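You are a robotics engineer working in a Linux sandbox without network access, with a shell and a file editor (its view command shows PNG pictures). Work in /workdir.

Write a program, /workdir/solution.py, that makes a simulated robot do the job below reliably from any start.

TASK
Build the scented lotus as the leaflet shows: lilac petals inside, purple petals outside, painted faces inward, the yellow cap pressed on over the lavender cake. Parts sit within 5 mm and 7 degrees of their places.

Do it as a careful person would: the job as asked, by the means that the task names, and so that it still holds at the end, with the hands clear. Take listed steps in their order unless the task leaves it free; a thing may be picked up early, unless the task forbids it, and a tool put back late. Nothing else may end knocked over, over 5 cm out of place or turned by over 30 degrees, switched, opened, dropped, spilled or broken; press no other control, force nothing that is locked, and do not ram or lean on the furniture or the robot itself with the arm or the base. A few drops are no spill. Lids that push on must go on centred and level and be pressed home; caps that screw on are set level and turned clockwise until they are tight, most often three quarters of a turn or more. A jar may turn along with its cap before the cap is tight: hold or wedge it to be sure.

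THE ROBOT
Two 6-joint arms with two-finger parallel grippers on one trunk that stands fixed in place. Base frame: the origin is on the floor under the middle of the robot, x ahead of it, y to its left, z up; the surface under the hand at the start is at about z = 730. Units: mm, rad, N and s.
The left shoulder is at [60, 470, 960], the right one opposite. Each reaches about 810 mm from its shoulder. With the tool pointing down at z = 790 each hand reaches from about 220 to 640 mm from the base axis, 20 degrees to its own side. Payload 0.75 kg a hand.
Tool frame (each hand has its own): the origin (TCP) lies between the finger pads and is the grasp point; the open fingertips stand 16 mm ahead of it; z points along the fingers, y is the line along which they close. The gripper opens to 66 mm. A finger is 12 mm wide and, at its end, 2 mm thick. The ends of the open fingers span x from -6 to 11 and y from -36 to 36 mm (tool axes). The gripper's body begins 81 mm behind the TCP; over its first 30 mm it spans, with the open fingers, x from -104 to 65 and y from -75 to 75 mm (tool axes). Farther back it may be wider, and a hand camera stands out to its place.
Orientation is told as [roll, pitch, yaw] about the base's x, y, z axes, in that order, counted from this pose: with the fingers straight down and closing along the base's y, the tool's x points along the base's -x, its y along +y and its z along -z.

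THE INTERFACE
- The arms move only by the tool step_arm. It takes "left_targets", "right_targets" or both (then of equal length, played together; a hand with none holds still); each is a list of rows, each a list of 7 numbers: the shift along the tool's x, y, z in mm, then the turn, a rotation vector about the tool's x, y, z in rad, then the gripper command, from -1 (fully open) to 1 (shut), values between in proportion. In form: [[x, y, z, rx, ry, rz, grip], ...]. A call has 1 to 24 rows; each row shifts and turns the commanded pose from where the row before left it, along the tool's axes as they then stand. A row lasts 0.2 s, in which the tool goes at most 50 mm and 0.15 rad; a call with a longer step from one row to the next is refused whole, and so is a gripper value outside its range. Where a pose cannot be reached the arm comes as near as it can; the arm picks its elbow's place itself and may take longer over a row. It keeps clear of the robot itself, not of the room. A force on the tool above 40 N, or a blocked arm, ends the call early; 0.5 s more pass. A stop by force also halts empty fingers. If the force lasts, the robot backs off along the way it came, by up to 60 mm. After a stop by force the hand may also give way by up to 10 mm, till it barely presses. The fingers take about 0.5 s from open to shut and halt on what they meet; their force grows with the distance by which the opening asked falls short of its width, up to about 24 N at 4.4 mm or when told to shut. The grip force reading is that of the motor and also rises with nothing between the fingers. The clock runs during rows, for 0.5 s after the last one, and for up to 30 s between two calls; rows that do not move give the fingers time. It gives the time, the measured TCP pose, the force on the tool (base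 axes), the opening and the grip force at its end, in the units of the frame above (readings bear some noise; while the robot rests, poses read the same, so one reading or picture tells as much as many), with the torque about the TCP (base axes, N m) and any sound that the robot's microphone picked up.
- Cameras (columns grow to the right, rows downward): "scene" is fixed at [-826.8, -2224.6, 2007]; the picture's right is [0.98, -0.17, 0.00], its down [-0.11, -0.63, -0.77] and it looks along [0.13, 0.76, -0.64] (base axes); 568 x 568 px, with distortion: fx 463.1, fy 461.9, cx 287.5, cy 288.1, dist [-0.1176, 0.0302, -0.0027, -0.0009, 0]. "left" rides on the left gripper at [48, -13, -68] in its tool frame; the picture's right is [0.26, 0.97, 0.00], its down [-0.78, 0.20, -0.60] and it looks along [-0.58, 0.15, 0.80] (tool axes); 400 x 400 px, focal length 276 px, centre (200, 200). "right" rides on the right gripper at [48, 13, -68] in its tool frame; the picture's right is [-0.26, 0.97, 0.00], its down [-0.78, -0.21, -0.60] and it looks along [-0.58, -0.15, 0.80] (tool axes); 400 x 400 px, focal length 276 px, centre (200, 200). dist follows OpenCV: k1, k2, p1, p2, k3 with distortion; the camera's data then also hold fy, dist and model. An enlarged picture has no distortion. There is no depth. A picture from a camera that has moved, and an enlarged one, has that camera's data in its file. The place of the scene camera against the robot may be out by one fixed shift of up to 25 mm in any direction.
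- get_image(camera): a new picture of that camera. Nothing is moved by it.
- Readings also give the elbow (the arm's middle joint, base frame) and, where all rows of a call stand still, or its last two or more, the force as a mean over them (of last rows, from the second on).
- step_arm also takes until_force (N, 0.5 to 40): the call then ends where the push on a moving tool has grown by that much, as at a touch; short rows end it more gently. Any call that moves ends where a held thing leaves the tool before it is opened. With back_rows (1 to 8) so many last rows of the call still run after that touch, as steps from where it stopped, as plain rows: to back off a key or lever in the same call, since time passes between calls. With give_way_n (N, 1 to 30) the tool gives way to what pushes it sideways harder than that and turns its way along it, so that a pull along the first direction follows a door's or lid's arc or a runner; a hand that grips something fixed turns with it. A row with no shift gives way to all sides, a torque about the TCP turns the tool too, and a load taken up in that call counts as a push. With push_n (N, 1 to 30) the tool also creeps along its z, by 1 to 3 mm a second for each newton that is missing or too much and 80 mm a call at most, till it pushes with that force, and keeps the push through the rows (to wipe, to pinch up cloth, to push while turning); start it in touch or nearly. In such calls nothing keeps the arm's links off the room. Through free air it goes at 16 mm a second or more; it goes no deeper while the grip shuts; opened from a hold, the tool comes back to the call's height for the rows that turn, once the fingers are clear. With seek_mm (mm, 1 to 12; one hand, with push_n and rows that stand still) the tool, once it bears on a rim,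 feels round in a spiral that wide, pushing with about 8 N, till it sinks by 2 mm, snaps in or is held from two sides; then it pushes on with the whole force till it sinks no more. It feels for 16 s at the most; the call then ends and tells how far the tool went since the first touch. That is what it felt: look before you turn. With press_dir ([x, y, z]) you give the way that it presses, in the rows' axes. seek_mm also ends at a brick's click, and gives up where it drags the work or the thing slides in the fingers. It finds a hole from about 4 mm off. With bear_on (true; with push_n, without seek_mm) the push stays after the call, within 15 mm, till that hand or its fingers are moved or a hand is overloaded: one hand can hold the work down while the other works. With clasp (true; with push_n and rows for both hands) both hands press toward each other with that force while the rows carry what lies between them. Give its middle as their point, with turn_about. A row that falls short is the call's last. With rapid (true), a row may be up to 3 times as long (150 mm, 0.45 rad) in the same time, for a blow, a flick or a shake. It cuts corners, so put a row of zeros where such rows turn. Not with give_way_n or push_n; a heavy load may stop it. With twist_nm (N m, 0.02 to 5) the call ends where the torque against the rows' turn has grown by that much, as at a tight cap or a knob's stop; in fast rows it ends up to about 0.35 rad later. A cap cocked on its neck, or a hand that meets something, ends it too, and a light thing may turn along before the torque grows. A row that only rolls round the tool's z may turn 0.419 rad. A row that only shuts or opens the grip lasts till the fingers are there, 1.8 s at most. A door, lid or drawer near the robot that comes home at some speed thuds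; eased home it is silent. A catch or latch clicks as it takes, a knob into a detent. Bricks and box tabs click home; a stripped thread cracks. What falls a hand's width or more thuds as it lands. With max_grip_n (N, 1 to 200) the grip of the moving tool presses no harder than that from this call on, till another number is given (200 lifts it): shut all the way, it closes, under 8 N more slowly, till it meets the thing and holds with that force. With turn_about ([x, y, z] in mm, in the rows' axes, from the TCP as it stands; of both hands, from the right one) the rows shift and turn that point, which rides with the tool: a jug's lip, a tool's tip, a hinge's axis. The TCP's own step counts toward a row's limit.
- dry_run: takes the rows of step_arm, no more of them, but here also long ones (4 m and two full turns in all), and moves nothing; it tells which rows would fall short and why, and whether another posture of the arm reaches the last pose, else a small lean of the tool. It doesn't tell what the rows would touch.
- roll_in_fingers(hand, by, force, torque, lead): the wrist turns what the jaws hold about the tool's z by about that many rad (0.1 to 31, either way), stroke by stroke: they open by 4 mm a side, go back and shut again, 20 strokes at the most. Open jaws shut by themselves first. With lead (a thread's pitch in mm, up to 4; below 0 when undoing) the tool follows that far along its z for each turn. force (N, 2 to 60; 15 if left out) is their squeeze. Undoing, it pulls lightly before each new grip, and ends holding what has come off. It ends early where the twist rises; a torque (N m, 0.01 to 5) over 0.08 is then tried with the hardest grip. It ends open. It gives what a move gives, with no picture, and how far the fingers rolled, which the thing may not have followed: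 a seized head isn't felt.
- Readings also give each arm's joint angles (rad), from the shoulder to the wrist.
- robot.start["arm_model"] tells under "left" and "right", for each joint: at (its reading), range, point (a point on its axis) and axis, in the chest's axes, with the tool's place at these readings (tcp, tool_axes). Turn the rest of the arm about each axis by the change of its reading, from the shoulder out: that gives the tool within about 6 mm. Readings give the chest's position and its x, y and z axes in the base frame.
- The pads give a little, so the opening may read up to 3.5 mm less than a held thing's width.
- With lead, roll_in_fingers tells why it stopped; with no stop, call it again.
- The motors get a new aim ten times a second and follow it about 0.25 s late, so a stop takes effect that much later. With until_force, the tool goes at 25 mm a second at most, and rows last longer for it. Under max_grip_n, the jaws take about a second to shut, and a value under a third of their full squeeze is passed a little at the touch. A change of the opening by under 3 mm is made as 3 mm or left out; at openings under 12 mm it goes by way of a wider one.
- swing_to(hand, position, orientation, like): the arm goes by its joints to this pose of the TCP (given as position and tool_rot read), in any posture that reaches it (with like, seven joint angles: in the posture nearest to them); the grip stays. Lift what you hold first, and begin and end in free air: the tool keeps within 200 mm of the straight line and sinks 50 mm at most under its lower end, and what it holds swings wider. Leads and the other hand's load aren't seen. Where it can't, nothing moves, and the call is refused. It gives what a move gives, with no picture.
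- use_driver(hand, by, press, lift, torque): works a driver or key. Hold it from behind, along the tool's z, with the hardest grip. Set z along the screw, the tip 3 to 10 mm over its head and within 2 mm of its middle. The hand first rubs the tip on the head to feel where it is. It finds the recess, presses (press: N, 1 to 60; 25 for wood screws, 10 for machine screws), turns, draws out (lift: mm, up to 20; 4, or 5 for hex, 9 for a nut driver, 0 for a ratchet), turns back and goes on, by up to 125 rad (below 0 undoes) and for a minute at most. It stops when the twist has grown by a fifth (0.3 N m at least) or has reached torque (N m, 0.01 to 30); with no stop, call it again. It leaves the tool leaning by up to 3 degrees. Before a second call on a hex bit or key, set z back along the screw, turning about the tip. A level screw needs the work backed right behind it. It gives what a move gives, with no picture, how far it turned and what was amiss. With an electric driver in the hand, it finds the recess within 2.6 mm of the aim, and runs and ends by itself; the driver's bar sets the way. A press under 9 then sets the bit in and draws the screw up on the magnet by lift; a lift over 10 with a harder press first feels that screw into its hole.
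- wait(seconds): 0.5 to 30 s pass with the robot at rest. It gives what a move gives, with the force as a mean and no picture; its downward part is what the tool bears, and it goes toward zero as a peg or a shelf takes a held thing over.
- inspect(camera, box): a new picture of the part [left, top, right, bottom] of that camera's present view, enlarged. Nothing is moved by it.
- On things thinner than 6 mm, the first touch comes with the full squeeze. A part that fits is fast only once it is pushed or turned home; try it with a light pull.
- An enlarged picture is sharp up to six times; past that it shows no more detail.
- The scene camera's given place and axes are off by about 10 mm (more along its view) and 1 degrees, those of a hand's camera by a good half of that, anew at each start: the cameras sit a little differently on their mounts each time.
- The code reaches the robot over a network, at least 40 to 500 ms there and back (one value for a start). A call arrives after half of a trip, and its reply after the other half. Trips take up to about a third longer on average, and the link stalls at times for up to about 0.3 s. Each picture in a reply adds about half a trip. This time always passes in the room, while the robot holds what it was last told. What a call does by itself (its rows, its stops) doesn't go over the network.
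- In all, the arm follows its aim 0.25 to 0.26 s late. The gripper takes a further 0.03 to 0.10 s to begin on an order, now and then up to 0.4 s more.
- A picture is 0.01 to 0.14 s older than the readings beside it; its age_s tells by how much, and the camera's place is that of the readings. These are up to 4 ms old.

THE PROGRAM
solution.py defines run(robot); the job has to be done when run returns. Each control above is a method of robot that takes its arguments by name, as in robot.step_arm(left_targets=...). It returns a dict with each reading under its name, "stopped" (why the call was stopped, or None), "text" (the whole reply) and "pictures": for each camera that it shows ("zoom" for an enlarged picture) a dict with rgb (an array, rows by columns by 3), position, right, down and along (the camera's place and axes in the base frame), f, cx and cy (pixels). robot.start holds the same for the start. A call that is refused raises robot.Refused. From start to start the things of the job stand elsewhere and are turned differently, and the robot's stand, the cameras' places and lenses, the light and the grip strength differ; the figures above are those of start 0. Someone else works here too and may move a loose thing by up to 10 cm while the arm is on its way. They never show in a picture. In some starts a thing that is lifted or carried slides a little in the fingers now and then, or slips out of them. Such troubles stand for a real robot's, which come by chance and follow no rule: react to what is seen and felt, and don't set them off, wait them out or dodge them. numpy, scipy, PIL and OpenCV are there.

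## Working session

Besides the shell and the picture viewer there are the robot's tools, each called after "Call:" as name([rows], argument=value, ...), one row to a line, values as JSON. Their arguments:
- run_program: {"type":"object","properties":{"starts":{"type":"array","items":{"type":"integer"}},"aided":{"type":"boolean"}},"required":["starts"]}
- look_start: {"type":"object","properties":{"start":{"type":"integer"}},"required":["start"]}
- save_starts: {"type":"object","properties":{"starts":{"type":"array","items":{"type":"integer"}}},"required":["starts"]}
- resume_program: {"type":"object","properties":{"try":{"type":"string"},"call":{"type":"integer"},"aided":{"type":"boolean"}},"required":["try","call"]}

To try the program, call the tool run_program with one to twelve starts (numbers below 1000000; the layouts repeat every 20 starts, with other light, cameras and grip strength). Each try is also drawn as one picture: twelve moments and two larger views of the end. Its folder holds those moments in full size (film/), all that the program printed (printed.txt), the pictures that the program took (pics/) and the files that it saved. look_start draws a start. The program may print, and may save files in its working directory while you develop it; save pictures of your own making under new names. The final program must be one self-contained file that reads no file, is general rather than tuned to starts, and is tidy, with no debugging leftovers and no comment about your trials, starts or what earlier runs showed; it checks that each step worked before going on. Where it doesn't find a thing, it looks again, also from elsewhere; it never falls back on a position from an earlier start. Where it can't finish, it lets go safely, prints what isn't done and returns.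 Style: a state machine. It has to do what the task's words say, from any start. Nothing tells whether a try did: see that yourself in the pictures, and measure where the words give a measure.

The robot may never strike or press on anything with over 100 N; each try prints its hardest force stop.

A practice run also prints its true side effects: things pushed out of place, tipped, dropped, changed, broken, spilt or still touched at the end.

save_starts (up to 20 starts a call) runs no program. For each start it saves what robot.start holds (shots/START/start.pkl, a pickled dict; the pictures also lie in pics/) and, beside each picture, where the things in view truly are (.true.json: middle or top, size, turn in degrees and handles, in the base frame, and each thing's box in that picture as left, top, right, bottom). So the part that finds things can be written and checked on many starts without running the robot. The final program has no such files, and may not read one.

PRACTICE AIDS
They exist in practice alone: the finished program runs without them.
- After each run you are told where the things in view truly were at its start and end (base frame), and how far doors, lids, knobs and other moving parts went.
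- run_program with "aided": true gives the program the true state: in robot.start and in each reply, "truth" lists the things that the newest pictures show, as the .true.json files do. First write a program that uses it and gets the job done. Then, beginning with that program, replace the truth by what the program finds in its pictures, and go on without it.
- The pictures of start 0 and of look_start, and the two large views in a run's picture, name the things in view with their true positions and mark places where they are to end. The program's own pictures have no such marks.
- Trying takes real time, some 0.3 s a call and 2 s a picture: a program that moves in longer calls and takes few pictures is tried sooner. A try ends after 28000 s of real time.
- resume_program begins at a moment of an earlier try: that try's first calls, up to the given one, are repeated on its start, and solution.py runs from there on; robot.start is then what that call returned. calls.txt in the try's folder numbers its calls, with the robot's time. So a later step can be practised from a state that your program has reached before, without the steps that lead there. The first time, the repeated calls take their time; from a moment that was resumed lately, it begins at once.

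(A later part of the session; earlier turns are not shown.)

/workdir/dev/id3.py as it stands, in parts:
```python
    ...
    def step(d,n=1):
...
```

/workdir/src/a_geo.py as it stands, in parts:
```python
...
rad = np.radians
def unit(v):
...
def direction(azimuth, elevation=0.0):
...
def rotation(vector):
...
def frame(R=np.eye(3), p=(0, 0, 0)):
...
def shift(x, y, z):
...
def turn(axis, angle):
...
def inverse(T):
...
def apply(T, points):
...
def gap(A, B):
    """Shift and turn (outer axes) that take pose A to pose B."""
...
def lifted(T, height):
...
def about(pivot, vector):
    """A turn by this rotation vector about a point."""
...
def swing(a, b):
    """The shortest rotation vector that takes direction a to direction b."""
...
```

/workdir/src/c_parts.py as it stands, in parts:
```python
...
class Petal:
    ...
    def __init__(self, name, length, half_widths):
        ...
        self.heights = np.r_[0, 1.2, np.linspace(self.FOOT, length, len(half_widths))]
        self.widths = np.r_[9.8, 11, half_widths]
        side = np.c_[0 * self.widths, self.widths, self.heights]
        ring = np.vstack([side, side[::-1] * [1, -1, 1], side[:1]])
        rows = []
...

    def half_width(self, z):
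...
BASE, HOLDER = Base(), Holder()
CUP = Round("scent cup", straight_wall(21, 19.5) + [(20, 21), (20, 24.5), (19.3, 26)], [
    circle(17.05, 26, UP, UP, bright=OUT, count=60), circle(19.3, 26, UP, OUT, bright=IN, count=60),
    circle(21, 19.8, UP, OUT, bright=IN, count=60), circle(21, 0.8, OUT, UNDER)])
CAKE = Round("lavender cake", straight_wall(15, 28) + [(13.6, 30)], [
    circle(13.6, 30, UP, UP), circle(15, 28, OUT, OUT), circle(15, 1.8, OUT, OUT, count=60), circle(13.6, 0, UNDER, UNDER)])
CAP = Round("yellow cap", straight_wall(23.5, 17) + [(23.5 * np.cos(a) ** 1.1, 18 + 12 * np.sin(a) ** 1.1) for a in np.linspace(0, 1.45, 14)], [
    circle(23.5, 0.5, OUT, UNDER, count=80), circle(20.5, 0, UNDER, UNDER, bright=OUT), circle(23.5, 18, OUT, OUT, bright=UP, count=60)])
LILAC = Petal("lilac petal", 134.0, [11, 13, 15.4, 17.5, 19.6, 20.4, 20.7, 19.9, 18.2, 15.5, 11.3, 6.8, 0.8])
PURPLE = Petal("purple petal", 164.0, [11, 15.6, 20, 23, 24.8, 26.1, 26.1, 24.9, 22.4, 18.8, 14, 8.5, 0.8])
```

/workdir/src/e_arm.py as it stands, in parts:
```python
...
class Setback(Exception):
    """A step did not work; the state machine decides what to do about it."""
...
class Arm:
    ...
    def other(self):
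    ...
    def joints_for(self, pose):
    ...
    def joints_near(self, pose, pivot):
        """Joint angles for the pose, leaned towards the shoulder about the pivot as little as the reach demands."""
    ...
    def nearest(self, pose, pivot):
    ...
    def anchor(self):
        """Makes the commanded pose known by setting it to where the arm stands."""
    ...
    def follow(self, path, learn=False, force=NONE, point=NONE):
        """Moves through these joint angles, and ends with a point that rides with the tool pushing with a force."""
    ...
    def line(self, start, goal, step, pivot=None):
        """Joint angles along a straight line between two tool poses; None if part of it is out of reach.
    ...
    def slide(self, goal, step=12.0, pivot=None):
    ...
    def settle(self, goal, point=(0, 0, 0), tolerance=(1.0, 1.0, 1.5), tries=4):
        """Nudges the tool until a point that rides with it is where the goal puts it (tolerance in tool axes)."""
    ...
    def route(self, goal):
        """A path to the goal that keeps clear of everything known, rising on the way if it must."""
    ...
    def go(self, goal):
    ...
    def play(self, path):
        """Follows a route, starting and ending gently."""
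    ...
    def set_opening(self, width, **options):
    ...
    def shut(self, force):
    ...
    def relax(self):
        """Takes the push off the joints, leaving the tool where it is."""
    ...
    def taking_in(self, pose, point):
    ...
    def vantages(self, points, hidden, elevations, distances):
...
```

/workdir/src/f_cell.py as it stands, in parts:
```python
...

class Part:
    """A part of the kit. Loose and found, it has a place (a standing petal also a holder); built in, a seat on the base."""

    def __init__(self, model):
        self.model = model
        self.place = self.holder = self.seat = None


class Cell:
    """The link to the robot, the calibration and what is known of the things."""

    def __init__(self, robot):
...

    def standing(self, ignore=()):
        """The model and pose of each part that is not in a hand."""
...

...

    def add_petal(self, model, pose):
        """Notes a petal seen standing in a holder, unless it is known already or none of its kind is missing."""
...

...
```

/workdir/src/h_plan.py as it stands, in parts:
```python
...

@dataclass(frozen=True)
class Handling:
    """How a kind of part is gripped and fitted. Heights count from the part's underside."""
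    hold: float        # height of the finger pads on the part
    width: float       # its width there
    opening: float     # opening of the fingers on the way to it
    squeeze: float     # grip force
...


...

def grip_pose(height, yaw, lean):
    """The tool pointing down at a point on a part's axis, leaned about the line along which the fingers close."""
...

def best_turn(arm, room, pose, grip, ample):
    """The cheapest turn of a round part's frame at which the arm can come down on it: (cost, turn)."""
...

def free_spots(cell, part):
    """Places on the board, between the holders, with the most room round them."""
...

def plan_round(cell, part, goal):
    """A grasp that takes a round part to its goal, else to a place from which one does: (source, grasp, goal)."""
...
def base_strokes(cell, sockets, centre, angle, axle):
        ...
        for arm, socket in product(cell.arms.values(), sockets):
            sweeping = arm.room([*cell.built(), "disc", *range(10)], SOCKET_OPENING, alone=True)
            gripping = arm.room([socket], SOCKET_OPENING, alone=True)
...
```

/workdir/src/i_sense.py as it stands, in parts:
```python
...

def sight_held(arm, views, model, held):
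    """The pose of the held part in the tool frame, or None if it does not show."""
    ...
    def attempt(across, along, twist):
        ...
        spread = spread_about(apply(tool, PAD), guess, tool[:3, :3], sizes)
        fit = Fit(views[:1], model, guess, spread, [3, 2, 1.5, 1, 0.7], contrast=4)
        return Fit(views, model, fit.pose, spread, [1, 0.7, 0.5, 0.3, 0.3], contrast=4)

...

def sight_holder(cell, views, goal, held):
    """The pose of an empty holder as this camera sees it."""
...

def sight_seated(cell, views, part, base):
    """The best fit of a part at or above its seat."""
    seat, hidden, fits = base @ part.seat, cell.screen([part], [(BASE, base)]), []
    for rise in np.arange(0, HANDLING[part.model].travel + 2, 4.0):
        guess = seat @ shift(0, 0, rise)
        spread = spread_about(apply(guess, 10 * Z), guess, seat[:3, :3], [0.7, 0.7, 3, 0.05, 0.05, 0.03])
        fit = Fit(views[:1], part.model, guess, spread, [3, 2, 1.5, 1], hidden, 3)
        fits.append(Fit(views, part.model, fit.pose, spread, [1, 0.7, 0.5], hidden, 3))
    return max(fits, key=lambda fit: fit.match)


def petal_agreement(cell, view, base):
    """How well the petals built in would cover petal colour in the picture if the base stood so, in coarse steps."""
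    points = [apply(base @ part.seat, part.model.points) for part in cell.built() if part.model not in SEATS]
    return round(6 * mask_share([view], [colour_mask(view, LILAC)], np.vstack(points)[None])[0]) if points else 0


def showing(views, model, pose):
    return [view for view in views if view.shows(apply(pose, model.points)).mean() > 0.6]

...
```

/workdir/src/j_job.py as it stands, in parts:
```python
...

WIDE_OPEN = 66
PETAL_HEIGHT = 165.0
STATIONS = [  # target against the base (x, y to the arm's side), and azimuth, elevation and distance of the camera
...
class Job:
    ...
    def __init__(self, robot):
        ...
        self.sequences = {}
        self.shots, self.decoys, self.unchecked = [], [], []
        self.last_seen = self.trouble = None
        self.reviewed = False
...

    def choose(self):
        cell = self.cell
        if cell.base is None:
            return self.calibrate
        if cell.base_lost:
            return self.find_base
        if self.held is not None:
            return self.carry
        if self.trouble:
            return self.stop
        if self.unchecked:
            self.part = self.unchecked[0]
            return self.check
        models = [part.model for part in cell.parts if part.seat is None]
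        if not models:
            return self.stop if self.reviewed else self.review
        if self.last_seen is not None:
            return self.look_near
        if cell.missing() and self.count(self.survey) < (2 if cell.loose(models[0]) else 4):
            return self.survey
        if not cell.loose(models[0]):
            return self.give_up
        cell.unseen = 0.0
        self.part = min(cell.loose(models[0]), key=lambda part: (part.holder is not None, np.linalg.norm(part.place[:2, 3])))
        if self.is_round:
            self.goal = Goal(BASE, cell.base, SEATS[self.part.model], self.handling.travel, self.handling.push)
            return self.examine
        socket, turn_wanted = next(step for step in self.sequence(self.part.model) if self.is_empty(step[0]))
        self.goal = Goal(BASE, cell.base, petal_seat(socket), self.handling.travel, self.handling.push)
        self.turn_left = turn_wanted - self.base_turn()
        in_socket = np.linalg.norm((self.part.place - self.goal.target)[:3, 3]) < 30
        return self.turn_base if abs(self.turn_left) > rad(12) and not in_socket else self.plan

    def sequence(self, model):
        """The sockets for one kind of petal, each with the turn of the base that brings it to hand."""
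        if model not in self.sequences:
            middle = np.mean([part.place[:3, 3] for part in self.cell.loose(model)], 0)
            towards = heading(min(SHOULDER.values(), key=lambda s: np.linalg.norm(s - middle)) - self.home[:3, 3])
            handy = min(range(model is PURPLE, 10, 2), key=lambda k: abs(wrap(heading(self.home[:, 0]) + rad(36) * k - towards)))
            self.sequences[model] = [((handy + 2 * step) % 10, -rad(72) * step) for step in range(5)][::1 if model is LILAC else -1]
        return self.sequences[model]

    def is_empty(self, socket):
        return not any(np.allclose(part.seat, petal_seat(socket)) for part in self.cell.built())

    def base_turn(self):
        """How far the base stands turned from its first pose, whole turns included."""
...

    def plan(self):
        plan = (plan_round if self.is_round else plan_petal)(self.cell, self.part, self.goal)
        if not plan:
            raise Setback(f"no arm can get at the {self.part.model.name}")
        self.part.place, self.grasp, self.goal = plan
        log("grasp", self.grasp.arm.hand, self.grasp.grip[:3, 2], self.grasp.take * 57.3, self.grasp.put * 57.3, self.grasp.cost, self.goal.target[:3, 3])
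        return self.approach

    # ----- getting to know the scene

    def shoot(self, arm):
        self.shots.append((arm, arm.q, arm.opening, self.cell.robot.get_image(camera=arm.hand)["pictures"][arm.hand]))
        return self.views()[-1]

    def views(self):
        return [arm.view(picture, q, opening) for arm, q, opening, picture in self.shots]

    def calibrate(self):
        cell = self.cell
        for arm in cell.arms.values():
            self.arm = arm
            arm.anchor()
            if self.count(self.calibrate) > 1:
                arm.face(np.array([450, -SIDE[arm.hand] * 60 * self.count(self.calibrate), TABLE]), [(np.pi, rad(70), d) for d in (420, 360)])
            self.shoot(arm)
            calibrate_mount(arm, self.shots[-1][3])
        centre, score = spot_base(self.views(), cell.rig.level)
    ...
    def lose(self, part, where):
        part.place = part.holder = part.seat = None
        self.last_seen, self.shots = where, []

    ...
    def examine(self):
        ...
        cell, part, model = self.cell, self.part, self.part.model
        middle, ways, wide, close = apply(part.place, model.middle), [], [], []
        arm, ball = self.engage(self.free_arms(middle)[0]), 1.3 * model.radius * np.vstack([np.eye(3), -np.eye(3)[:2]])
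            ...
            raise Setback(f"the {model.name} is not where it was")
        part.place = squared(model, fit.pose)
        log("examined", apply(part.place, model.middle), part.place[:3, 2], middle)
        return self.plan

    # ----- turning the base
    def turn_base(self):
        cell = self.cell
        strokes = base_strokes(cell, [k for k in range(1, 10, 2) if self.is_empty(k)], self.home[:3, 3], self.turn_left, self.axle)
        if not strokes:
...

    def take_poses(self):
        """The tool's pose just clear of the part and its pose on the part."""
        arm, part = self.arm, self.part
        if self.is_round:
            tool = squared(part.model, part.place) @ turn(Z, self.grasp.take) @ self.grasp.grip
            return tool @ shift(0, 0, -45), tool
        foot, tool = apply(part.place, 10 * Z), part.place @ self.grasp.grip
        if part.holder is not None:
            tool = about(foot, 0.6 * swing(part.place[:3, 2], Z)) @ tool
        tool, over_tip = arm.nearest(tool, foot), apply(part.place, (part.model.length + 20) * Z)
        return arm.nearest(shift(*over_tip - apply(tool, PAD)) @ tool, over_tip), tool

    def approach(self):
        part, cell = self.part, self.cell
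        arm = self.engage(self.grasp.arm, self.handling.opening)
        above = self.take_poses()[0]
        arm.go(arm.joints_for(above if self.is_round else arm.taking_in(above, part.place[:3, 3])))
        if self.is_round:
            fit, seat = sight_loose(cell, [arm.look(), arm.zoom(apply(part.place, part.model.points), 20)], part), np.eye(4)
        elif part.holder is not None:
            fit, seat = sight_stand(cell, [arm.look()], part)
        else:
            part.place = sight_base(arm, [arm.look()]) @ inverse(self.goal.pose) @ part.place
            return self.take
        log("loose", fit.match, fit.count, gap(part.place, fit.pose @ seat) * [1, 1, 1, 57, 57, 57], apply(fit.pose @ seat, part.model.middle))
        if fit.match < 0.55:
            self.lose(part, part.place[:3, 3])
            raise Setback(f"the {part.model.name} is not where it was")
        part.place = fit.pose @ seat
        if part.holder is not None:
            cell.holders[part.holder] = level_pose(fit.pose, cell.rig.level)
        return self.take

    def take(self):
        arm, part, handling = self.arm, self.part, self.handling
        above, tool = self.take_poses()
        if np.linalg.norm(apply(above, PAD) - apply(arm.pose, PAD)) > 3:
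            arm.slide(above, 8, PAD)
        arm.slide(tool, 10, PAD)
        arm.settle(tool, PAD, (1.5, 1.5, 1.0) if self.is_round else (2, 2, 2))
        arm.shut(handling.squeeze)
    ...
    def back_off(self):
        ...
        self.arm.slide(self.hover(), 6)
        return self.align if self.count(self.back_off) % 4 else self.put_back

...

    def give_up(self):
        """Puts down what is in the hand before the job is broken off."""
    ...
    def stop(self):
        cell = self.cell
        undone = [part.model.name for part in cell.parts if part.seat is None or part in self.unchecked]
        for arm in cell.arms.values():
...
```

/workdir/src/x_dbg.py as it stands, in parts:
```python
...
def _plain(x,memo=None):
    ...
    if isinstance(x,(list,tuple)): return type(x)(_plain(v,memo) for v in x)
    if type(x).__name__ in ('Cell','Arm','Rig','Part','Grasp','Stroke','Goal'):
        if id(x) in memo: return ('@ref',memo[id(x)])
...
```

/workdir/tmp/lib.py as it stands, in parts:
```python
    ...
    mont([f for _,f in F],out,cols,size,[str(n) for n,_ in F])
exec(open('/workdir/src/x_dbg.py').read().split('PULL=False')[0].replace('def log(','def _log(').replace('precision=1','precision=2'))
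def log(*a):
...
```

```bash
cd /workdir && python3 - <<'E'
exec(open('tmp/sub.py').read())
# ---- cell
cut('f_cell.py','class Part:','class Cell','''class Part:
    """A part of the kit. Once found it has a place (a standing petal also a holder) or, on the base, a seat.

    It is fitted when it has been seen to sit home in a seat that is meant for it."""

    def __init__(self, model):
        self.model, self.fitted = model, False
        self.place = self.holder = self.seat = None


''')
cut('f_cell.py','    def standing(self','    def add_petal','''    def pose(self, part):
        return part.place if part.seat is None else self.base @ part.seat

    def standing(self, ignore=()):
        """The model and pose of each part that is found and not in a hand."""
        return [(part.model, self.pose(part)) for part in self.parts if part not in ignore and self.pose(part) is not None]

    def built(self):
        return [part for part in self.parts if part.fitted]

    def riders(self):
        return [part for part in self.parts if part.seat is not None]

    def loose(self, model):
        return [part for part in self.parts if part.model is model and not part.fitted and self.pose(part) is not None]

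    def missing(self):
        return [part for part in self.parts if self.pose(part) is None]

    def is_taken(self, seat, parts):
        return any(np.linalg.norm((part.seat - seat)[:3, 3]) < 25 for part in parts if isinstance(part.model, Petal))

''')
# ---- planning
sub('h_plan.py',('''    width: float       # its width there
''','''    width: float       # its width there
'''))
cut('h_plan.py','@dataclass\nclass Grasp','def grip_pose','''PETAL_SEATS = [socket @ shift(0, 0, -HANDLING[LILAC].travel) for socket in BASE.sockets]
WIDE_OPEN = 66.0


def proper_seats(model):
    return [SEATS[model]] if model in SEATS else PETAL_SEATS[model is PURPLE::2]


@dataclass
class Grasp:
    """A way for an arm to hold a part, and the part's turn about its own axis when taken and when put."""
    arm: Arm
    grip: np.ndarray   # the tool's pose on the part
    width: float
    opening: float
    by_faces: bool = False
    take: float = 0.0
    put: float = 0.0
    cost: float = 0.0


@dataclass
class Goal:
    """Where a part is to go: a seat on the base, or with no base a place on the open board."""
    seat: np.ndarray
    base: np.ndarray = None

    @property
    def target(self):
        return self.seat if self.base is None else self.base @ self.seat


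''')
cut('h_plan.py','def best_turn','def free_spots','''def best_turn(arm, room, model, pose, grip, ample):
    """The cheapest turn of a part's frame (a petal has but one) at which the arm can come down on it: (cost, turn)."""
    options = [(np.inf, 0.0)]
    for angle in rad(np.arange(0, 360, 10)) if model in SEATS else [0.0]:
        tool = pose @ turn(Z, angle) @ grip
        low = arm.joints_for(tool) if tool[2, 2] < -0.5 and abs(tool[2, 1]) < 0.6 else None
        if low is not None:
            postures = [low, arm.joints_for(lifted(tool, 32)), arm.joints_for(tool @ shift(0, 0, -45))]
            cost = posture_cost(room, postures, ample, 0.04)
            options.append((cost + 1.5 * np.arccos(min(-tool[2, 2], 1)) ** 2 + 6 * tool[2, 1] ** 2, angle))
    return min(options)


def side_grips(model, seating):
    """Grips across a part's width. Some can seat it; others serve to lay it down in a better way."""
    if model not in SEATS:
        leans = (50, 56, 62) if seating else (56, 70, 90, 110, 124)
        return [grip_pose(model.waist, yaw, rad(lean)) for yaw in (0, np.pi) for lean in (leans if seating else np.r_[leans, np.negative(leans)])]
    leans = (10, 20, 28, 36, 44, 52) if seating else (20, 36, 44, 52, 70, 90, 110, 120, 128, 136, 144)
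    return [grip_pose(HANDLING[model].hold if seating else model.length / 2, 0, lean) for lean in rad(np.r_[0, leans, np.negative(leans)])]


def side_takes(cell, part, source, seating):
    """Ways to take a part across its width, best first."""
    model, takes = part.model, []
    width, widest = (HANDLING[model].width, HANDLING[model].opening) if model in SEATS else (2 * model.half_width(model.waist), WIDE_OPEN)
    for arm, opening in product(cell.arms.values(), (widest, width + 8)):
        room = arm.room([part], opening, alone=True)
        for grip in side_grips(model, seating):
            cost, angle = best_turn(arm, room, model, source, grip, 25)
            if cost < np.inf:
                takes.append(Grasp(arm, grip, width, opening, take=angle, cost=cost + 1.5 * (opening < widest)))
    return sorted(takes, key=lambda g: g.cost)


def best_put(cell, part, takes, goal):
    """The best of these grasps for putting the part at the goal, or None."""
    best, nest = None, [part, "disc", *(other for other in cell.built() if other.model in SEATS)]
    for take in takes:
        if best and take.cost > best.cost:
            break
        room = take.arm.room([part] if goal.base is None else nest, take.width + 4, alone=True)
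        cost, angle = best_turn(take.arm, room, part.model, goal.target, take.grip, 25 if goal.base is None else 8)
        if take.cost + cost < (best.cost if best else np.inf):
            best = replace(take, put=angle, cost=take.cost + cost)
    return best


''')
cut('h_plan.py','def plan_round','@dataclass\nclass Stroke','''def resting_poses(cell, part):
    """Poses in which a part can be left on the open board: upright first, then lying."""
    model, spots = part.model, free_spots(cell, part)
    height, rolls = (model.radius, [0]) if model in SEATS else (model.HALF_THICK, [0, np.pi])
    lying = [shift(*spot + height * Z) @ turn(Z, rad(a)) @ turn(Y, np.pi / 2) @ turn(Z, roll) @ shift(*-model.middle)
             for spot in spots for a in range(0, 360, 45) for roll in rolls]
    points = cell.obstacles([part])
    lying = [pose for pose in lying if np.linalg.norm(apply(pose, model.points)[:, None] - points, axis=2).min() > 20]
    return [shift(*spot) for spot in spots if model in SEATS] + lying


def plan_across(cell, part, source, goals):
    """A grasp across the part that takes it to one of the goals, else to a place from which one does: (grasp, goal)."""
    def onward(pose):
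        takes = side_takes(cell, part, pose, True)
        plans = [(best_put(cell, part, takes, goal), goal) for goal in goals]
        return min((plan for plan in plans if plan[0]), key=lambda plan: plan[0].cost, default=None)

    direct = onward(source)
    takes = [] if direct else side_takes(cell, part, source, False)
    for rest in resting_poses(cell, part) if takes else ():
        grasp = best_put(cell, part, takes, Goal(rest))
        if grasp and onward(rest):
            return grasp, Goal(rest)
    return direct


def plan_by_faces(cell, part, goals):
    """The best way to draw a standing petal out by its faces and slide it into one of the goals: (grasp, goal)."""
    handling, plans = HANDLING[part.model], []
    source = cell.pose(part) if part.holder is None else upright(part.place)
    for arm in cell.arms.values():
        at_source, at_target = (arm.room([part], opening, alone=True) for opening in (handling.opening, 12))
        for yaw, lean in product(rad(np.array([90, -90])), rad(np.array([0, -6, -12, 5]))):
            grip = grip_pose(handling.hold, yaw, lean)
            q = arm.joints_near(source @ grip, apply(source, 10 * Z))
            tilt = np.inf if q is None else np.linalg.norm(gap(source @ grip, cell.rig.tool(arm.hand, q))[3:])
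            for goal in goals if tilt < rad(8) else ():
                cost = posture_cost(at_source, [q]) + 10 * tilt + 3 * abs(lean + 0.1)
                cost += posture_cost(at_target, [arm.joints_for(goal.target @ shift(0, 0, z) @ grip) for z in (0, 30, 85)])
                if cost < np.inf:
                    plans.append((Grasp(arm, grip, handling.width, handling.opening, True, cost=cost), goal))
    return min(plans, key=lambda plan: plan[0].cost, default=None)


def parking_goals(cell, part):
    """The empty outer sockets, either way round."""
    others = [other for other in cell.riders() if other is not part]
    return [Goal(seat @ turn(Z, way), cell.base) for seat in proper_seats(PURPLE) if not cell.is_taken(seat, others) for way in (0, np.pi)]


''')
sub('c_parts.py',("        self.widths = np.r_[9.8, 11, half_widths]\n","        self.widths = np.r_[9.8, 11, half_widths]\n        self.waist = self.heights[self.widths.argmax()]\n"))
cut('i_sense.py','def sight_holder','def sight_seated','')
sub('i_sense.py',("def sight_held(arm, views, model, held):","def sight_held(arm, views, model, held, hidden=None):"),
("[3, 2, 1.5, 1, 0.7], contrast=4)\n        return Fit(views, model, fit.pose, spread, [1, 0.7, 0.5, 0.3, 0.3], contrast=4)","[3, 2, 1.5, 1, 0.7], hidden, 4)\n        return Fit(views, model, fit.pose, spread, [1, 0.7, 0.5, 0.3, 0.3], hidden, 4)"),
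("for part in cell.built() if part.model not in SEATS]","for part in cell.riders() if part.model not in SEATS]"),
)
cut('i_sense.py','def sight_seated','def petal_agreement','''def sight_seated(cell, views, part, base):
    """The best fit of a part at or above its seat, and its pose against the seat."""
    seat, hidden, fits = base @ part.seat, cell.screen([part], [(BASE, base)]), []
    for rise in np.arange(0, HANDLING[part.model].travel + 2, 4.0):
        guess = seat @ shift(0, 0, rise)
        spread = spread_about(apply(guess, 10 * Z), guess, seat[:3, :3], [0.7, 0.7, 3, 0.05, 0.05, 0.03])
        fit = Fit(views[:1], part.model, guess, spread, [3, 2, 1.5, 1], hidden, 3)
        fits.append(Fit(views, part.model, fit.pose, spread, [1, 0.7, 0.5], hidden, 3))
    best = max(fits, key=lambda fit: fit.match)
    log("seated", part.model.name, best.match, best.count, gap(np.eye(4), inverse(seat) @ best.pose) * [1, 1, 1, 57, 57, 57])
    return best, inverse(seat) @ best.pose


def is_home(model, error):
    """Whether a part that stands so against its seat sits home."""
    return np.hypot(*error[:2, 3]) < 3.5 and error[2, 3] < (2 if model is CAP else 3.2) and error[2, 2] > np.cos(rad(5))


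''')
# ---- job
sub('j_job.py',("WIDE_OPEN = 66\n",""),("        self.shots, self.decoys, self.unchecked = [], [], []\n","        self.shots, self.decoys = [], []\n"))
cut('j_job.py','    def choose(self)','    def sequence(self','''    def choose(self):
        cell = self.cell
        if cell.base is None:
            return self.calibrate
        if cell.base_lost:
            return self.find_base
        if self.held is not None:
            return self.carry
        if self.trouble:
            return self.stop
        model = next((part.model for part in cell.parts if not part.fitted), None)
        if model is None:
            return self.stop if self.reviewed else self.review
        for self.part in cell.loose(model):
            if self.part.seat is not None and any(np.allclose(self.part.seat, seat) for seat in proper_seats(model)):
                return self.check
        if self.last_seen is not None:
            return self.look_near
        if cell.missing() and self.count(self.survey) < (2 if cell.loose(model) else 4):
            return self.survey
        if not cell.loose(model):
            return self.give_up
        cell.unseen, self.reviewed = 0.0, False
        self.part = min(cell.loose(model), key=lambda part: (part.holder is not None, np.linalg.norm(cell.pose(part)[:2, 3])))
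        if self.is_round:
            self.goal = Goal(SEATS[model], cell.base)
            return self.examine
        seat, turn_wanted = next(step for step in self.sequence(model) if not cell.is_taken(step[0], cell.built()))
        self.goal, self.turn_left = Goal(seat, cell.base), turn_wanted - self.base_turn()
        return self.turn_base if abs(self.turn_left) > rad(12) and self.part.holder is not None else self.plan

''')
sub('j_job.py',('''"""The sockets for one kind''','''"""The seats for one kind'''),("middle = np.mean([part.place[:3, 3] for part in self.cell.loose(model)], 0)","middle = np.mean([self.cell.pose(part)[:3, 3] for part in self.cell.loose(model)], 0)"),
("[((handy + 2 * step) % 10, -rad(72) * step)","[(PETAL_SEATS[(handy + 2 * step) % 10], -rad(72) * step)"),
('''    def is_empty(self, socket):
        return not any(np.allclose(part.seat, petal_seat(socket)) for part in self.cell.built())

''',''),
("        strokes = base_strokes(cell, [k for k in range(1, 10, 2) if self.is_empty(k)], self.home","        handles = [k for k in range(1, 10, 2) if not cell.is_taken(PETAL_SEATS[k], cell.riders())]\n        strokes = base_strokes(cell, handles, self.home"),
("        part.place = part.holder = part.seat = None\n","        part.place = part.holder = part.seat = None\n"),
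("middle, ways, wide, close = apply(part.place, model.middle), [], [], []","middle, ways, wide, close = apply(cell.pose(part), model.middle), [], [], []"),
("""        part.place = squared(model, fit.pose)
        log("examined", apply(part.place, model.middle), part.place[:3, 2], middle)
        return self.plan
""","""        part.place, part.seat = squared(model, fit.pose), None
        if model is CAKE and part.place[:3, 2] @ (unit(middle - cell.base[:3, 3]) + 5 * Z) < 0:
            part.place = part.place @ about(model.middle, np.pi * Y)
        log("examined", apply(part.place, model.middle), part.place[:3, 2], middle)
        if is_home(model, inverse(self.goal.target) @ fit.pose) and self.count(self.examine) % 2 == 0:
            part.place, part.seat = None, self.goal.seat
            return self.check
        return self.plan
"""))
sub('h_plan.py',("arm.room([*cell.built(), \"disc\"","arm.room([*cell.riders(), \"disc\""))
cut('j_job.py','    def plan(self)','    # ----- getting to know','''    def plan(self):
        cell, part = self.cell, self.part
        if self.is_round:
            plan = plan_across(cell, part, part.place, [self.goal])
        elif part.holder is None and part.seat is None:
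            plan = plan_across(cell, part, part.place, parking_goals(cell, part))
        else:
            plan = plan_by_faces(cell, part, [self.goal]) or plan_by_faces(cell, part, parking_goals(cell, part) * (part.seat is None))
        if not plan:
            return self.make_room
        self.grasp, self.goal = plan
        log("grasp", self.grasp.arm.hand, self.grasp.grip[:3, 2], self.grasp.take * 57.3, self.grasp.put * 57.3, self.grasp.cost, self.grasp.opening, self.goal.target[:3, 3])
        return self.approach

    def make_room(self):
        """Parks in an outer socket the petal that stands nearest to a part that no arm can get at."""
        cell, spot = self.cell, apply(self.cell.pose(self.part), self.part.model.middle)
        near = [(np.linalg.norm((part.place[:3, 3] - spot)[:2]), part) for part in cell.parts if part.holder is not None and part is not self.part]
        distance, petal = min(near, key=lambda entry: entry[0], default=(np.inf, None))
        plan = distance < 140 and plan_by_faces(cell, petal, [goal for goal in parking_goals(cell, petal)[::2]])
        if not plan:
            raise Setback(f"no arm can get at the {self.part.model.name}")
        self.part, (self.grasp, self.goal) = petal, plan
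        return self.approach

''')
cut('j_job.py','    def take_poses(self)','    def give_up','''    def take_poses(self):
        """The tool's pose just clear of the part and its pose on the part."""
        arm, part, pose = self.arm, self.part, self.cell.pose(self.part)
        if not self.grasp.by_faces:
            tool = (squared(part.model, pose) if self.is_round else pose) @ turn(Z, self.grasp.take) @ self.grasp.grip
            tool = arm.nearest(tool, apply(tool, PAD))
            return tool @ shift(0, 0, -45), tool
        foot, tool = apply(pose, 10 * Z), pose @ self.grasp.grip
        if part.holder is not None:
            tool = about(foot, 0.6 * swing(pose[:3, 2], Z)) @ tool
        tool, over_tip = arm.nearest(tool, foot), apply(pose, (part.model.length + 20) * Z)
        return arm.nearest(shift(*over_tip - apply(tool, PAD)) @ tool, over_tip), tool

    def approach(self):
        part, cell = self.part, self.cell
        arm = self.engage(self.grasp.arm, self.grasp.opening)
        above = self.take_poses()[0]
        arm.go(arm.joints_for(arm.taking_in(above, cell.pose(part)[:3, 3]) if self.grasp.by_faces else above))
        if part.seat is not None:
            sight_base(arm, [arm.look()])
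            return self.take
        if part.holder is not None:
            fit, seat = sight_stand(cell, [arm.look()], part)
            cell.holders[part.holder] = level_pose(fit.pose, cell.rig.level) if fit.match > 0.55 else cell.holders[part.holder]
        else:
            fit, seat = sight_loose(cell, [arm.look(), arm.zoom(apply(part.place, part.model.points), 20)], part), np.eye(4)
        log("loose", fit.match, fit.count, gap(part.place, fit.pose @ seat) * [1, 1, 1, 57, 57, 57], apply(fit.pose @ seat, part.model.middle))
        if fit.match < 0.55:
            self.lose(part, part.place[:3, 3])
            raise Setback(f"the {part.model.name} is not where it was")
        part.place = fit.pose @ seat
        return self.take

    def take(self):
        arm, part, grasp = self.arm, self.part, self.grasp
        above, tool = self.take_poses()
        if np.linalg.norm(apply(above, PAD) - apply(arm.pose, PAD)) > 3:
            arm.slide(above, 8, PAD)
        arm.slide(tool, 10, PAD)
        arm.settle(tool, PAD, (2, 2, 2) if grasp.by_faces else (1.5, 1.5, 1.0))
        arm.shut(self.handling.squeeze)
        log("grip", arm.opening, self.cell.reading[arm.hand + "_grasp_force"])
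        if not self.holding():
            raise Setback(f"the {part.model.name} is not between the fingers")
        pose = self.cell.pose(part)
        self.held = inverse(grasp.grip) if grasp.by_faces else inverse(arm.pose) @ pose @ turn(Z, grasp.take)
        self.held[1, 3] = 0
        way_out = pose[:3, 2] if grasp.by_faces and part.holder is None else Z
        self.origin = pose, arm.pose, (part.place, part.holder, part.seat)
        arm.load, part.place, part.holder, part.seat = apply(self.held, part.model.points), None, None, None
        arm.slide(shift(*32 * way_out) @ arm.pose, 5, apply(self.held, 10 * Z))
        return self.carry

    def holding(self):
        return max(self.grasp.width - 5, 1.2) < self.grasp.arm.opening < self.grasp.width + 4

    # ----- putting it in

    def tool_over(self, height):
        """The tool pose at which the held part stands so high over its goal."""
        goal = self.goal
        target = lifted(goal.target, height) if goal.base is None else goal.target @ shift(0, 0, height)
        if self.is_round:
            planned = target @ turn(Z, self.grasp.put) @ self.grasp.grip @ self.held
            target = frame(rotation(swing(planned[:3, 2], target[:3, 2])) @ planned[:3, :3], target[:3, 3])
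        return target @ inverse(self.held)

    def hover(self):
        return self.tool_over(self.handling.travel + 16)

    def offset(self):
        """The held part's pose against its goal."""
        return inverse(self.goal.target) @ self.arm.pose @ self.held

    def carry(self):
        self.arm = arm = self.grasp.arm
        if self.goal.base is not None:
            self.goal.base = self.cell.base
        q = arm.joints_for(self.hover())
        path = None if q is None else arm.route(q)
        if path is None:
            return self.put_away
        arm.play(path)
        return self.align

    def measure(self, hidden=None):
        """Sights the held part and, in the same pictures, the base."""
        arm, model = self.arm, self.part.model
        foot = apply(arm.pose @ self.held, np.array([[x, y, z] for x in (-20, 20) for y in (-20, 20) for z in (-12, 28)]))
        views = [arm.look(), arm.zoom(foot)]
        held = sight_held(arm, views, model, self.held, hidden) if self.holding() else None
        if held is None:
            raise Setback(f"the {model.name} does not show in the hand")
        self.held, arm.load = held, apply(held, model.points)
        if self.goal.base is not None:
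            self.goal.base = sight_base(arm, views, [(model, arm.pose @ held)])

    def align(self):
        self.measure()
        move = gap(self.arm.pose @ self.held, self.hover() @ self.held)
        log("offset", self.offset()[:3, 3], move[3:] * 57)
        if self.arm.joints_for(self.tool_over(0)) is None:
            return self.put_away
        if np.linalg.norm(move[:3]) > 8 or np.linalg.norm(move[3:]) > rad(4):
            self.arm.slide(self.hover(), 5)
            return self.align
        return self.set_down if self.goal.base is None else self.enter

    def lower(self, *heights, force=0.0):
        """Takes the held part through these heights over its goal; tells the height that it has reached."""
        arm, target = self.arm, self.goal.target
        stops = [arm.pose, *(self.tool_over(height) for height in heights)]
        lines = [arm.line(a, b, 5.5) for a, b in zip(stops, stops[1:])]
        if None in lines:
            raise Setback(f"the {arm.hand} arm cannot reach the place of the {self.part.model.name}")
        arm.follow(sum(lines, []), force=-force * target[:3, 2], point=self.held[:3, 3])
        log("lower", heights[-1], force, self.offset()[:3, 3], target[:3, :3].T @ self.cell.reading[arm.hand + "_wrist_force"], arm.opening, self.cell.reading.get("heard"))
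        return self.offset()[2, 3]

    def enter(self):
        travel = self.handling.travel
        self.lower(travel + 10, travel + 4.5)
        self.arm.settle(self.tool_over(travel + 4.5), self.held[:3, 3], (1.2, 1.2, 3), 2)
        log("mouth", self.offset()[:3, 3])
        return self.back_off if self.lower(max(travel - 7, 0)) > travel - 2.5 else self.press

    def back_off(self):
        self.arm.slide(shift(*6 * self.goal.target[:3, 2]) @ self.arm.pose, 6)
        self.arm.slide(self.hover(), 6)
        return self.align if self.count(self.back_off) % 4 else self.put_away

    def press(self):
        model, handling = self.part.model, self.handling
        for force in range(0, handling.push + 1, 4):
            height = self.lower(-2 if handling.push else -0.5, force=force)
            if model is CAP and "snap" in self.cell.reading.get("heard", ""):
                break
            if height > handling.travel * 0.6 and force:
                return self.back_off
        if model is CUP:
            self.measure(self.cell.screen(extra=[(BASE, self.goal.base)]))
            log("pressed", self.offset()[:3, 3], self.offset()[:3, 2] * 57)
            if not is_home(model, self.offset()):
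                return self.back_off
        return self.release

    def set_down(self):
        self.lower(6, -1.5)
        return self.release

    def put_away(self):
        """Gets rid of a part that cannot be fitted as it is held, so that it can be taken anew."""
        cell, arm, part, (place, tool, _) = self.cell, self.grasp.arm, self.part, self.origin
        self.arm = arm
        if not self.is_round:
            room = arm.room(alone=True)
            costs = [(posture_cost(room, [arm.joints_for(goal.target @ shift(0, 0, z) @ inverse(self.held)) for z in (25, 40)]) +
                      3 * np.allclose(goal.seat, self.goal.seat), goal) for goal in parking_goals(cell, part)]
            cost, self.goal = min(costs, key=lambda entry: entry[0], default=(np.inf, self.goal))
            if cost == np.inf:
                raise Setback(f"no socket can take the {part.model.name}")
            return self.carry
        tool = lifted(tool, apply(place, part.model.points)[:, 2].min() - apply(tool, arm.load)[:, 2].min())
        arm.go(arm.joints_for(lifted(tool, 30)))
        arm.slide(tool, 4)
        self.goal = Goal(tool @ self.held)
        return self.release

    def release(self):
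        arm, part, goal = self.arm, self.part, self.goal
        arm.relax()
        arm.set_opening(min(arm.opening + (11 if self.grasp.by_faces else 7), WIDE_OPEN))
        arm.load = self.held = None
        part.place, part.seat = (goal.seat, None) if goal.base is None else (None, goal.seat)
        way_out = 90 * goal.target[:3, 2] if self.grasp.by_faces else 40 * Z if self.is_round else -50 * arm.pose[:3, 2]
        arm.slide(shift(*way_out) @ arm.pose, 10, PAD)
        return self.choose

    # ----- checking

    def check(self):
        """Looks at a part in its seat from the side; one that twice does not seem home is taken anew."""
        cell, part, model = self.cell, self.part, self.part.model
        pose, again = cell.pose(part), self.count(self.check) % 2 == 0
        points = apply(pose, model.points[model.points[:, 2] > self.handling.travel])
        for arm in self.arm, self.arm.other:
            sides = arm.vantages(points, cell.screen([part]), (50, 40, 62), (220, 280) if self.is_round else (280, 340))
            sides = [side for side in sides if self.is_round or abs(direction(*side[:2]) @ pose[:3, 0]) > 0.45]
            if self.engage(arm).face(points.mean(0), sides[3 * again:]) is not None:
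                break
        views = [arm.look(), arm.zoom(np.vstack([points, pose[:3, 3]]))]
        fit, error = sight_seated(cell, views, part, sight_base(arm, views))
        part.fitted = fit.match > 0.5 and is_home(model, error)
        if again and not part.fitted:
            if fit.match > 0.5:
                part.seat = part.seat @ error
            else:
                self.lose(part, pose[:3, 3])
            raise Setback(f"the {model.name} does not sit home")
        return self.choose

    def review(self):
        """Looks at the whole flower from both sides; what does not plainly sit home is checked closely."""
        cell, doubtful = self.cell, self.cell.parts[2:]
        outline = np.vstack([apply(cell.pose(part), part.model.points) for part in cell.parts])
        for skip, arm in product((1, 2), cell.arms.values()):
            sides = arm.vantages(outline, cell.screen(cell.parts), (58, 48), (400, 350))
            if doubtful and self.engage(arm).face(outline.mean(0), sides[skip:]) is not None:
                views = [arm.look(), arm.zoom(outline)]
                base = sight_base(arm, views)
                for part in list(doubtful):
                    fit, error = sight_seated(cell, views, part, base)
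                    if fit.match > 0.55 and fit.count > 60 and is_home(part.model, error):
                        doubtful.remove(part)
        for part in doubtful:
            part.fitted = False
        self.reviewed = True
        return self.choose

    # ----- setbacks and the end

    def recover(self):
        """Backs the acting arm out, after sorting out whether it still holds its part."""
        arm, part = self.arm, self.part
        if self.held is not None and not self.holding():
            at = (self.grasp.arm.pose @ self.held)[:3, 3]
            self.grasp.arm.load = self.held = None
            if self.goal.base is not None and np.linalg.norm(at - self.goal.target[:3, 3]) < self.handling.travel:
                part.seat = self.goal.seat
            elif np.linalg.norm(at - self.origin[0][:3, 3]) < 18:
                part.place, part.holder, part.seat = self.origin[2]
            else:
                self.lose(part, at)
        if arm is not None:
            arm.anchor()
            way_out = -70 * arm.pose[:3, 2]
            if arm.load is not None:
                way_out = 30 * ((arm.pose @ self.held)[:3, 2] if self.grasp.by_faces else Z)
            elif arm.opening < WIDE_OPEN - 3:
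                arm.set_opening(min(arm.opening + 12, WIDE_OPEN))
            if arm.room()(arm.q) < 50:
                arm.follow(arm.line(arm.pose, shift(*way_out) @ arm.pose, 8, PAD) or [arm.q])
        return self.choose

''')
sub('j_job.py',("else self.put_back","else self.put_away"),("if part.seat is None or part in self.unchecked]","if not part.fitted]"),
("plan_by_faces(cell, petal, [goal for goal in parking_goals(cell, petal)[::2]])","plan_by_faces(cell, petal, parking_goals(cell, petal)[::2])"))
sub('x_dbg.py',("('Cell','Arm'","('Cell','Arm'"))
E
cat > tmp/plan1.py <<'E'
exec(open('/workdir/tmp/lib.py').read())
import time
LAY={0:((455,189),(514,219),(329,-321)),1:((314,340),(349,220),(465,-132)),2:((506,282),(584,333),(472,-75)),3:((288,85),(363,182),(575,-206)),4:((394,392),(509,197),(460,-181)),5:((596,365),(446,266),(382,-109)),6:((518,260),(654,215),(562,186)),7:((329,434),(593,223),(550,-208)),8:((361,367),(593,341),(295,4)),9:((399,386),(495,474),(450,-136)),10:((351,226),(317,29),(563,-154)),11:((347,142),(419,289),(582,-189)),12:((485,452),(498,228),(449,-197)),13:((522,252),(304,-32),(403,-139)),14:((525,261),(730,375),(589,-140)),15:((581,316),(504,431),(477,-169)),16:((353,-134),(539,278),(362,-347)),17:((455,505),(588,440),(313,-8)),18:((362,400),(556,298),(371,-134)),19:((517,263),(400,200),(563,-192))}
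OFF={2:(50,50),11:(50,50),5:(0,50),7:(0,50),6:(100,0),14:(100,0),9:(50,0),17:(50,100)}
def lying(m,p,a,roll=0): return shift(*p)@turn(Z,a)@turn(Y,np.pi/2)@turn(Z,roll)@shift(*-m.middle)
def mk(s):
    c=Cell(FakeRobot(pickle.load(open('shots/0/start.pkl','rb')))); c.unseen=0
    o=np.array([*OFF.get(s,(0,0)),0]); c.base=shift(*(o+[465,30,739])); c.lay_out(c.base[:3,3])
    for p,x in zip(c.parts,LAY[s]): p.place=shift(*x,739)
    if s in(9,14): c.parts[1].place=lying(CAKE,(*LAY[s][1],745),rad(84 if s==9 else 6))
    for i in range(5): c.add_petal(LILAC,shift(*(o+[307+60*i,255+37*i,743]))); c.add_petal(PURPLE,shift(*(o+[306+60*i,-195-37*i,743])))
    return c
def tell(c,p,pl):
    if not pl: return 'NONE'
    g,goal=pl; q=g.arm.joints_for(c.pose(p)@turn(Z,g.take)@g.grip)
    return f'{g.arm.hand[0]} lean {np.degrees(np.arctan2(-g.grip[0,2],-g.grip[2,2])):3.0f} op {g.opening:.0f} cost {g.cost:.1f} room {g.arm.room([p],g.opening,True)(q):2.0f}'+('' if goal.base is not None else f' relay {goal.seat[:3,3].round()} {goal.seat[:3,2].round(1)}')
if __name__=='__main__':
  for s in range(20):
    c=mk(s); out=[]; t0=time.time()
    for p in c.parts[:3]:
        goal=Goal(SEATS[p.model],c.base); pl=plan_across(c,p,p.place,[goal]); out.append(tell(c,p,pl))
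        if not pl:
            k=c.parts[7]; g,to=plan_by_faces(c,k,parking_goals(c,k)[::2]); k.place=k.holder=None; k.seat=to.seat; out.append(f'park {to.seat[:2,3]} {g.cost:.1f}'); out.append(tell(c,p,plan_across(c,p,p.place,[goal])))
        p.seat=SEATS[p.model]; p.fitted=True
    print(s,*out,round(time.time()-t0,1),sep=' | ')
E
python3 tmp/plan1.py
```

```text
0 | l lean -10 op 60 cost 0.6 room 24 | l lean -10 op 48 cost 0.1 room 28 | r lean -20 op 66 cost 1.4 room 14 | 9.4
1 | l lean -20 op 60 cost 1.6 room 22 | l lean -28 op 48 cost 1.2 room 20 | r lean -20 op 66 cost 1.3 room 14 | 9.0
2 | l lean  10 op 60 cost 0.6 room 23 | l lean -10 op 48 cost 0.1 room 24 | l lean -36 op 66 cost 3.2 room 10 | 9.7
3 | l lean  10 op 60 cost 0.6 room 23 | l lean  10 op 48 cost 0.2 room 28 | r lean -20 op 66 cost 1.2 room 14 | 9.7
4 | l lean -20 op 60 cost 1.1 room 19 | l lean -10 op 48 cost 0.1 room 28 | r lean -20 op 66 cost 1.3 room 14 | 10.0
5 | l lean -20 op 60 cost 1.9 room 12 | l lean  -0 op 48 cost 0.0 room 29 | l lean  28 op 66 cost 2.1 room 13 | 10.6
6 | l lean -28 op 60 cost 2.7 room 21 | l lean -28 op 48 cost 0.8 room 27 | l lean -28 op 66 cost 1.8 room 14 | 7.5
7 | l lean -10 op 60 cost 0.8 room 22 | l lean  10 op 48 cost 0.4 room 21 | r lean  28 op 66 cost 4.1 room  6 | 7.8
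8 | l lean -28 op 60 cost 1.7 room 21 | l lean -10 op 48 cost 1.5 room 13 | l lean -10 op 66 cost 0.7 room 15 | 10.2
9 | l lean -20 op 60 cost 0.9 room 23 | l lean  90 op 48 cost 2.1 room  9 relay [570. 230. 754.] [-1.  0.  0.] | r lean  28 op 66 cost 1.9 room 13 | 8.6
10 | l lean -28 op 60 cost 1.6 room 21 | l lean -10 op 48 cost 0.1 room 24 | r lean -20 op 66 cost 1.2 room 14 | 9.9
11 | l lean  10 op 60 cost 0.6 room 23 | l lean  20 op 48 cost 0.9 room 17 | r lean  20 op 55 cost 6.0 room  4 relay [ 555. -120.  739.] [0. 0. 1.] | 10.8
12 | l lean -20 op 60 cost 0.9 room 23 | l lean -10 op 48 cost 0.1 room 28 | r lean  20 op 66 cost 1.3 room 14 | 9.3
13 | l lean -10 op 60 cost 0.6 room 24 | l lean -10 op 48 cost 0.1 room 28 | r lean -20 op 66 cost 1.3 room 14 | 11.5
14 | l lean -28 op 60 cost 3.0 room 13 | NONE | park [-20.5  63.1] 1.9 | l lean -120 op 38 cost 9.3 room  5 relay [420. 130. 754.] [-1.  0.  0.] | r lean -36 op 66 cost 3.1 room 13 | 6.2
15 | l lean -20 op 60 cost 1.3 room 16 | l lean -28 op 48 cost 1.4 room 20 | r lean -20 op 66 cost 1.3 room 14 | 8.2
16 | r lean -20 op 60 cost 1.3 room 17 | l lean -10 op 48 cost 0.1 room 28 | r lean -20 op 66 cost 1.4 room 14 | 9.8
17 | l lean  -0 op 60 cost 0.9 room 18 | l lean -20 op 48 cost 1.2 room 16 | l lean  -0 op 66 cost 0.6 room 16 | 9.7
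18 | l lean -20 op 60 cost 0.9 room 23 | l lean  10 op 48 cost 0.3 room 25 | r lean  20 op 66 cost 1.3 room 14 | 9.6
19 | l lean -10 op 60 cost 0.6 room 24 | l lean  10 op 48 cost 0.2 room 28 | r lean -20 op 66 cost 1.2 room 14 | 9.2
```

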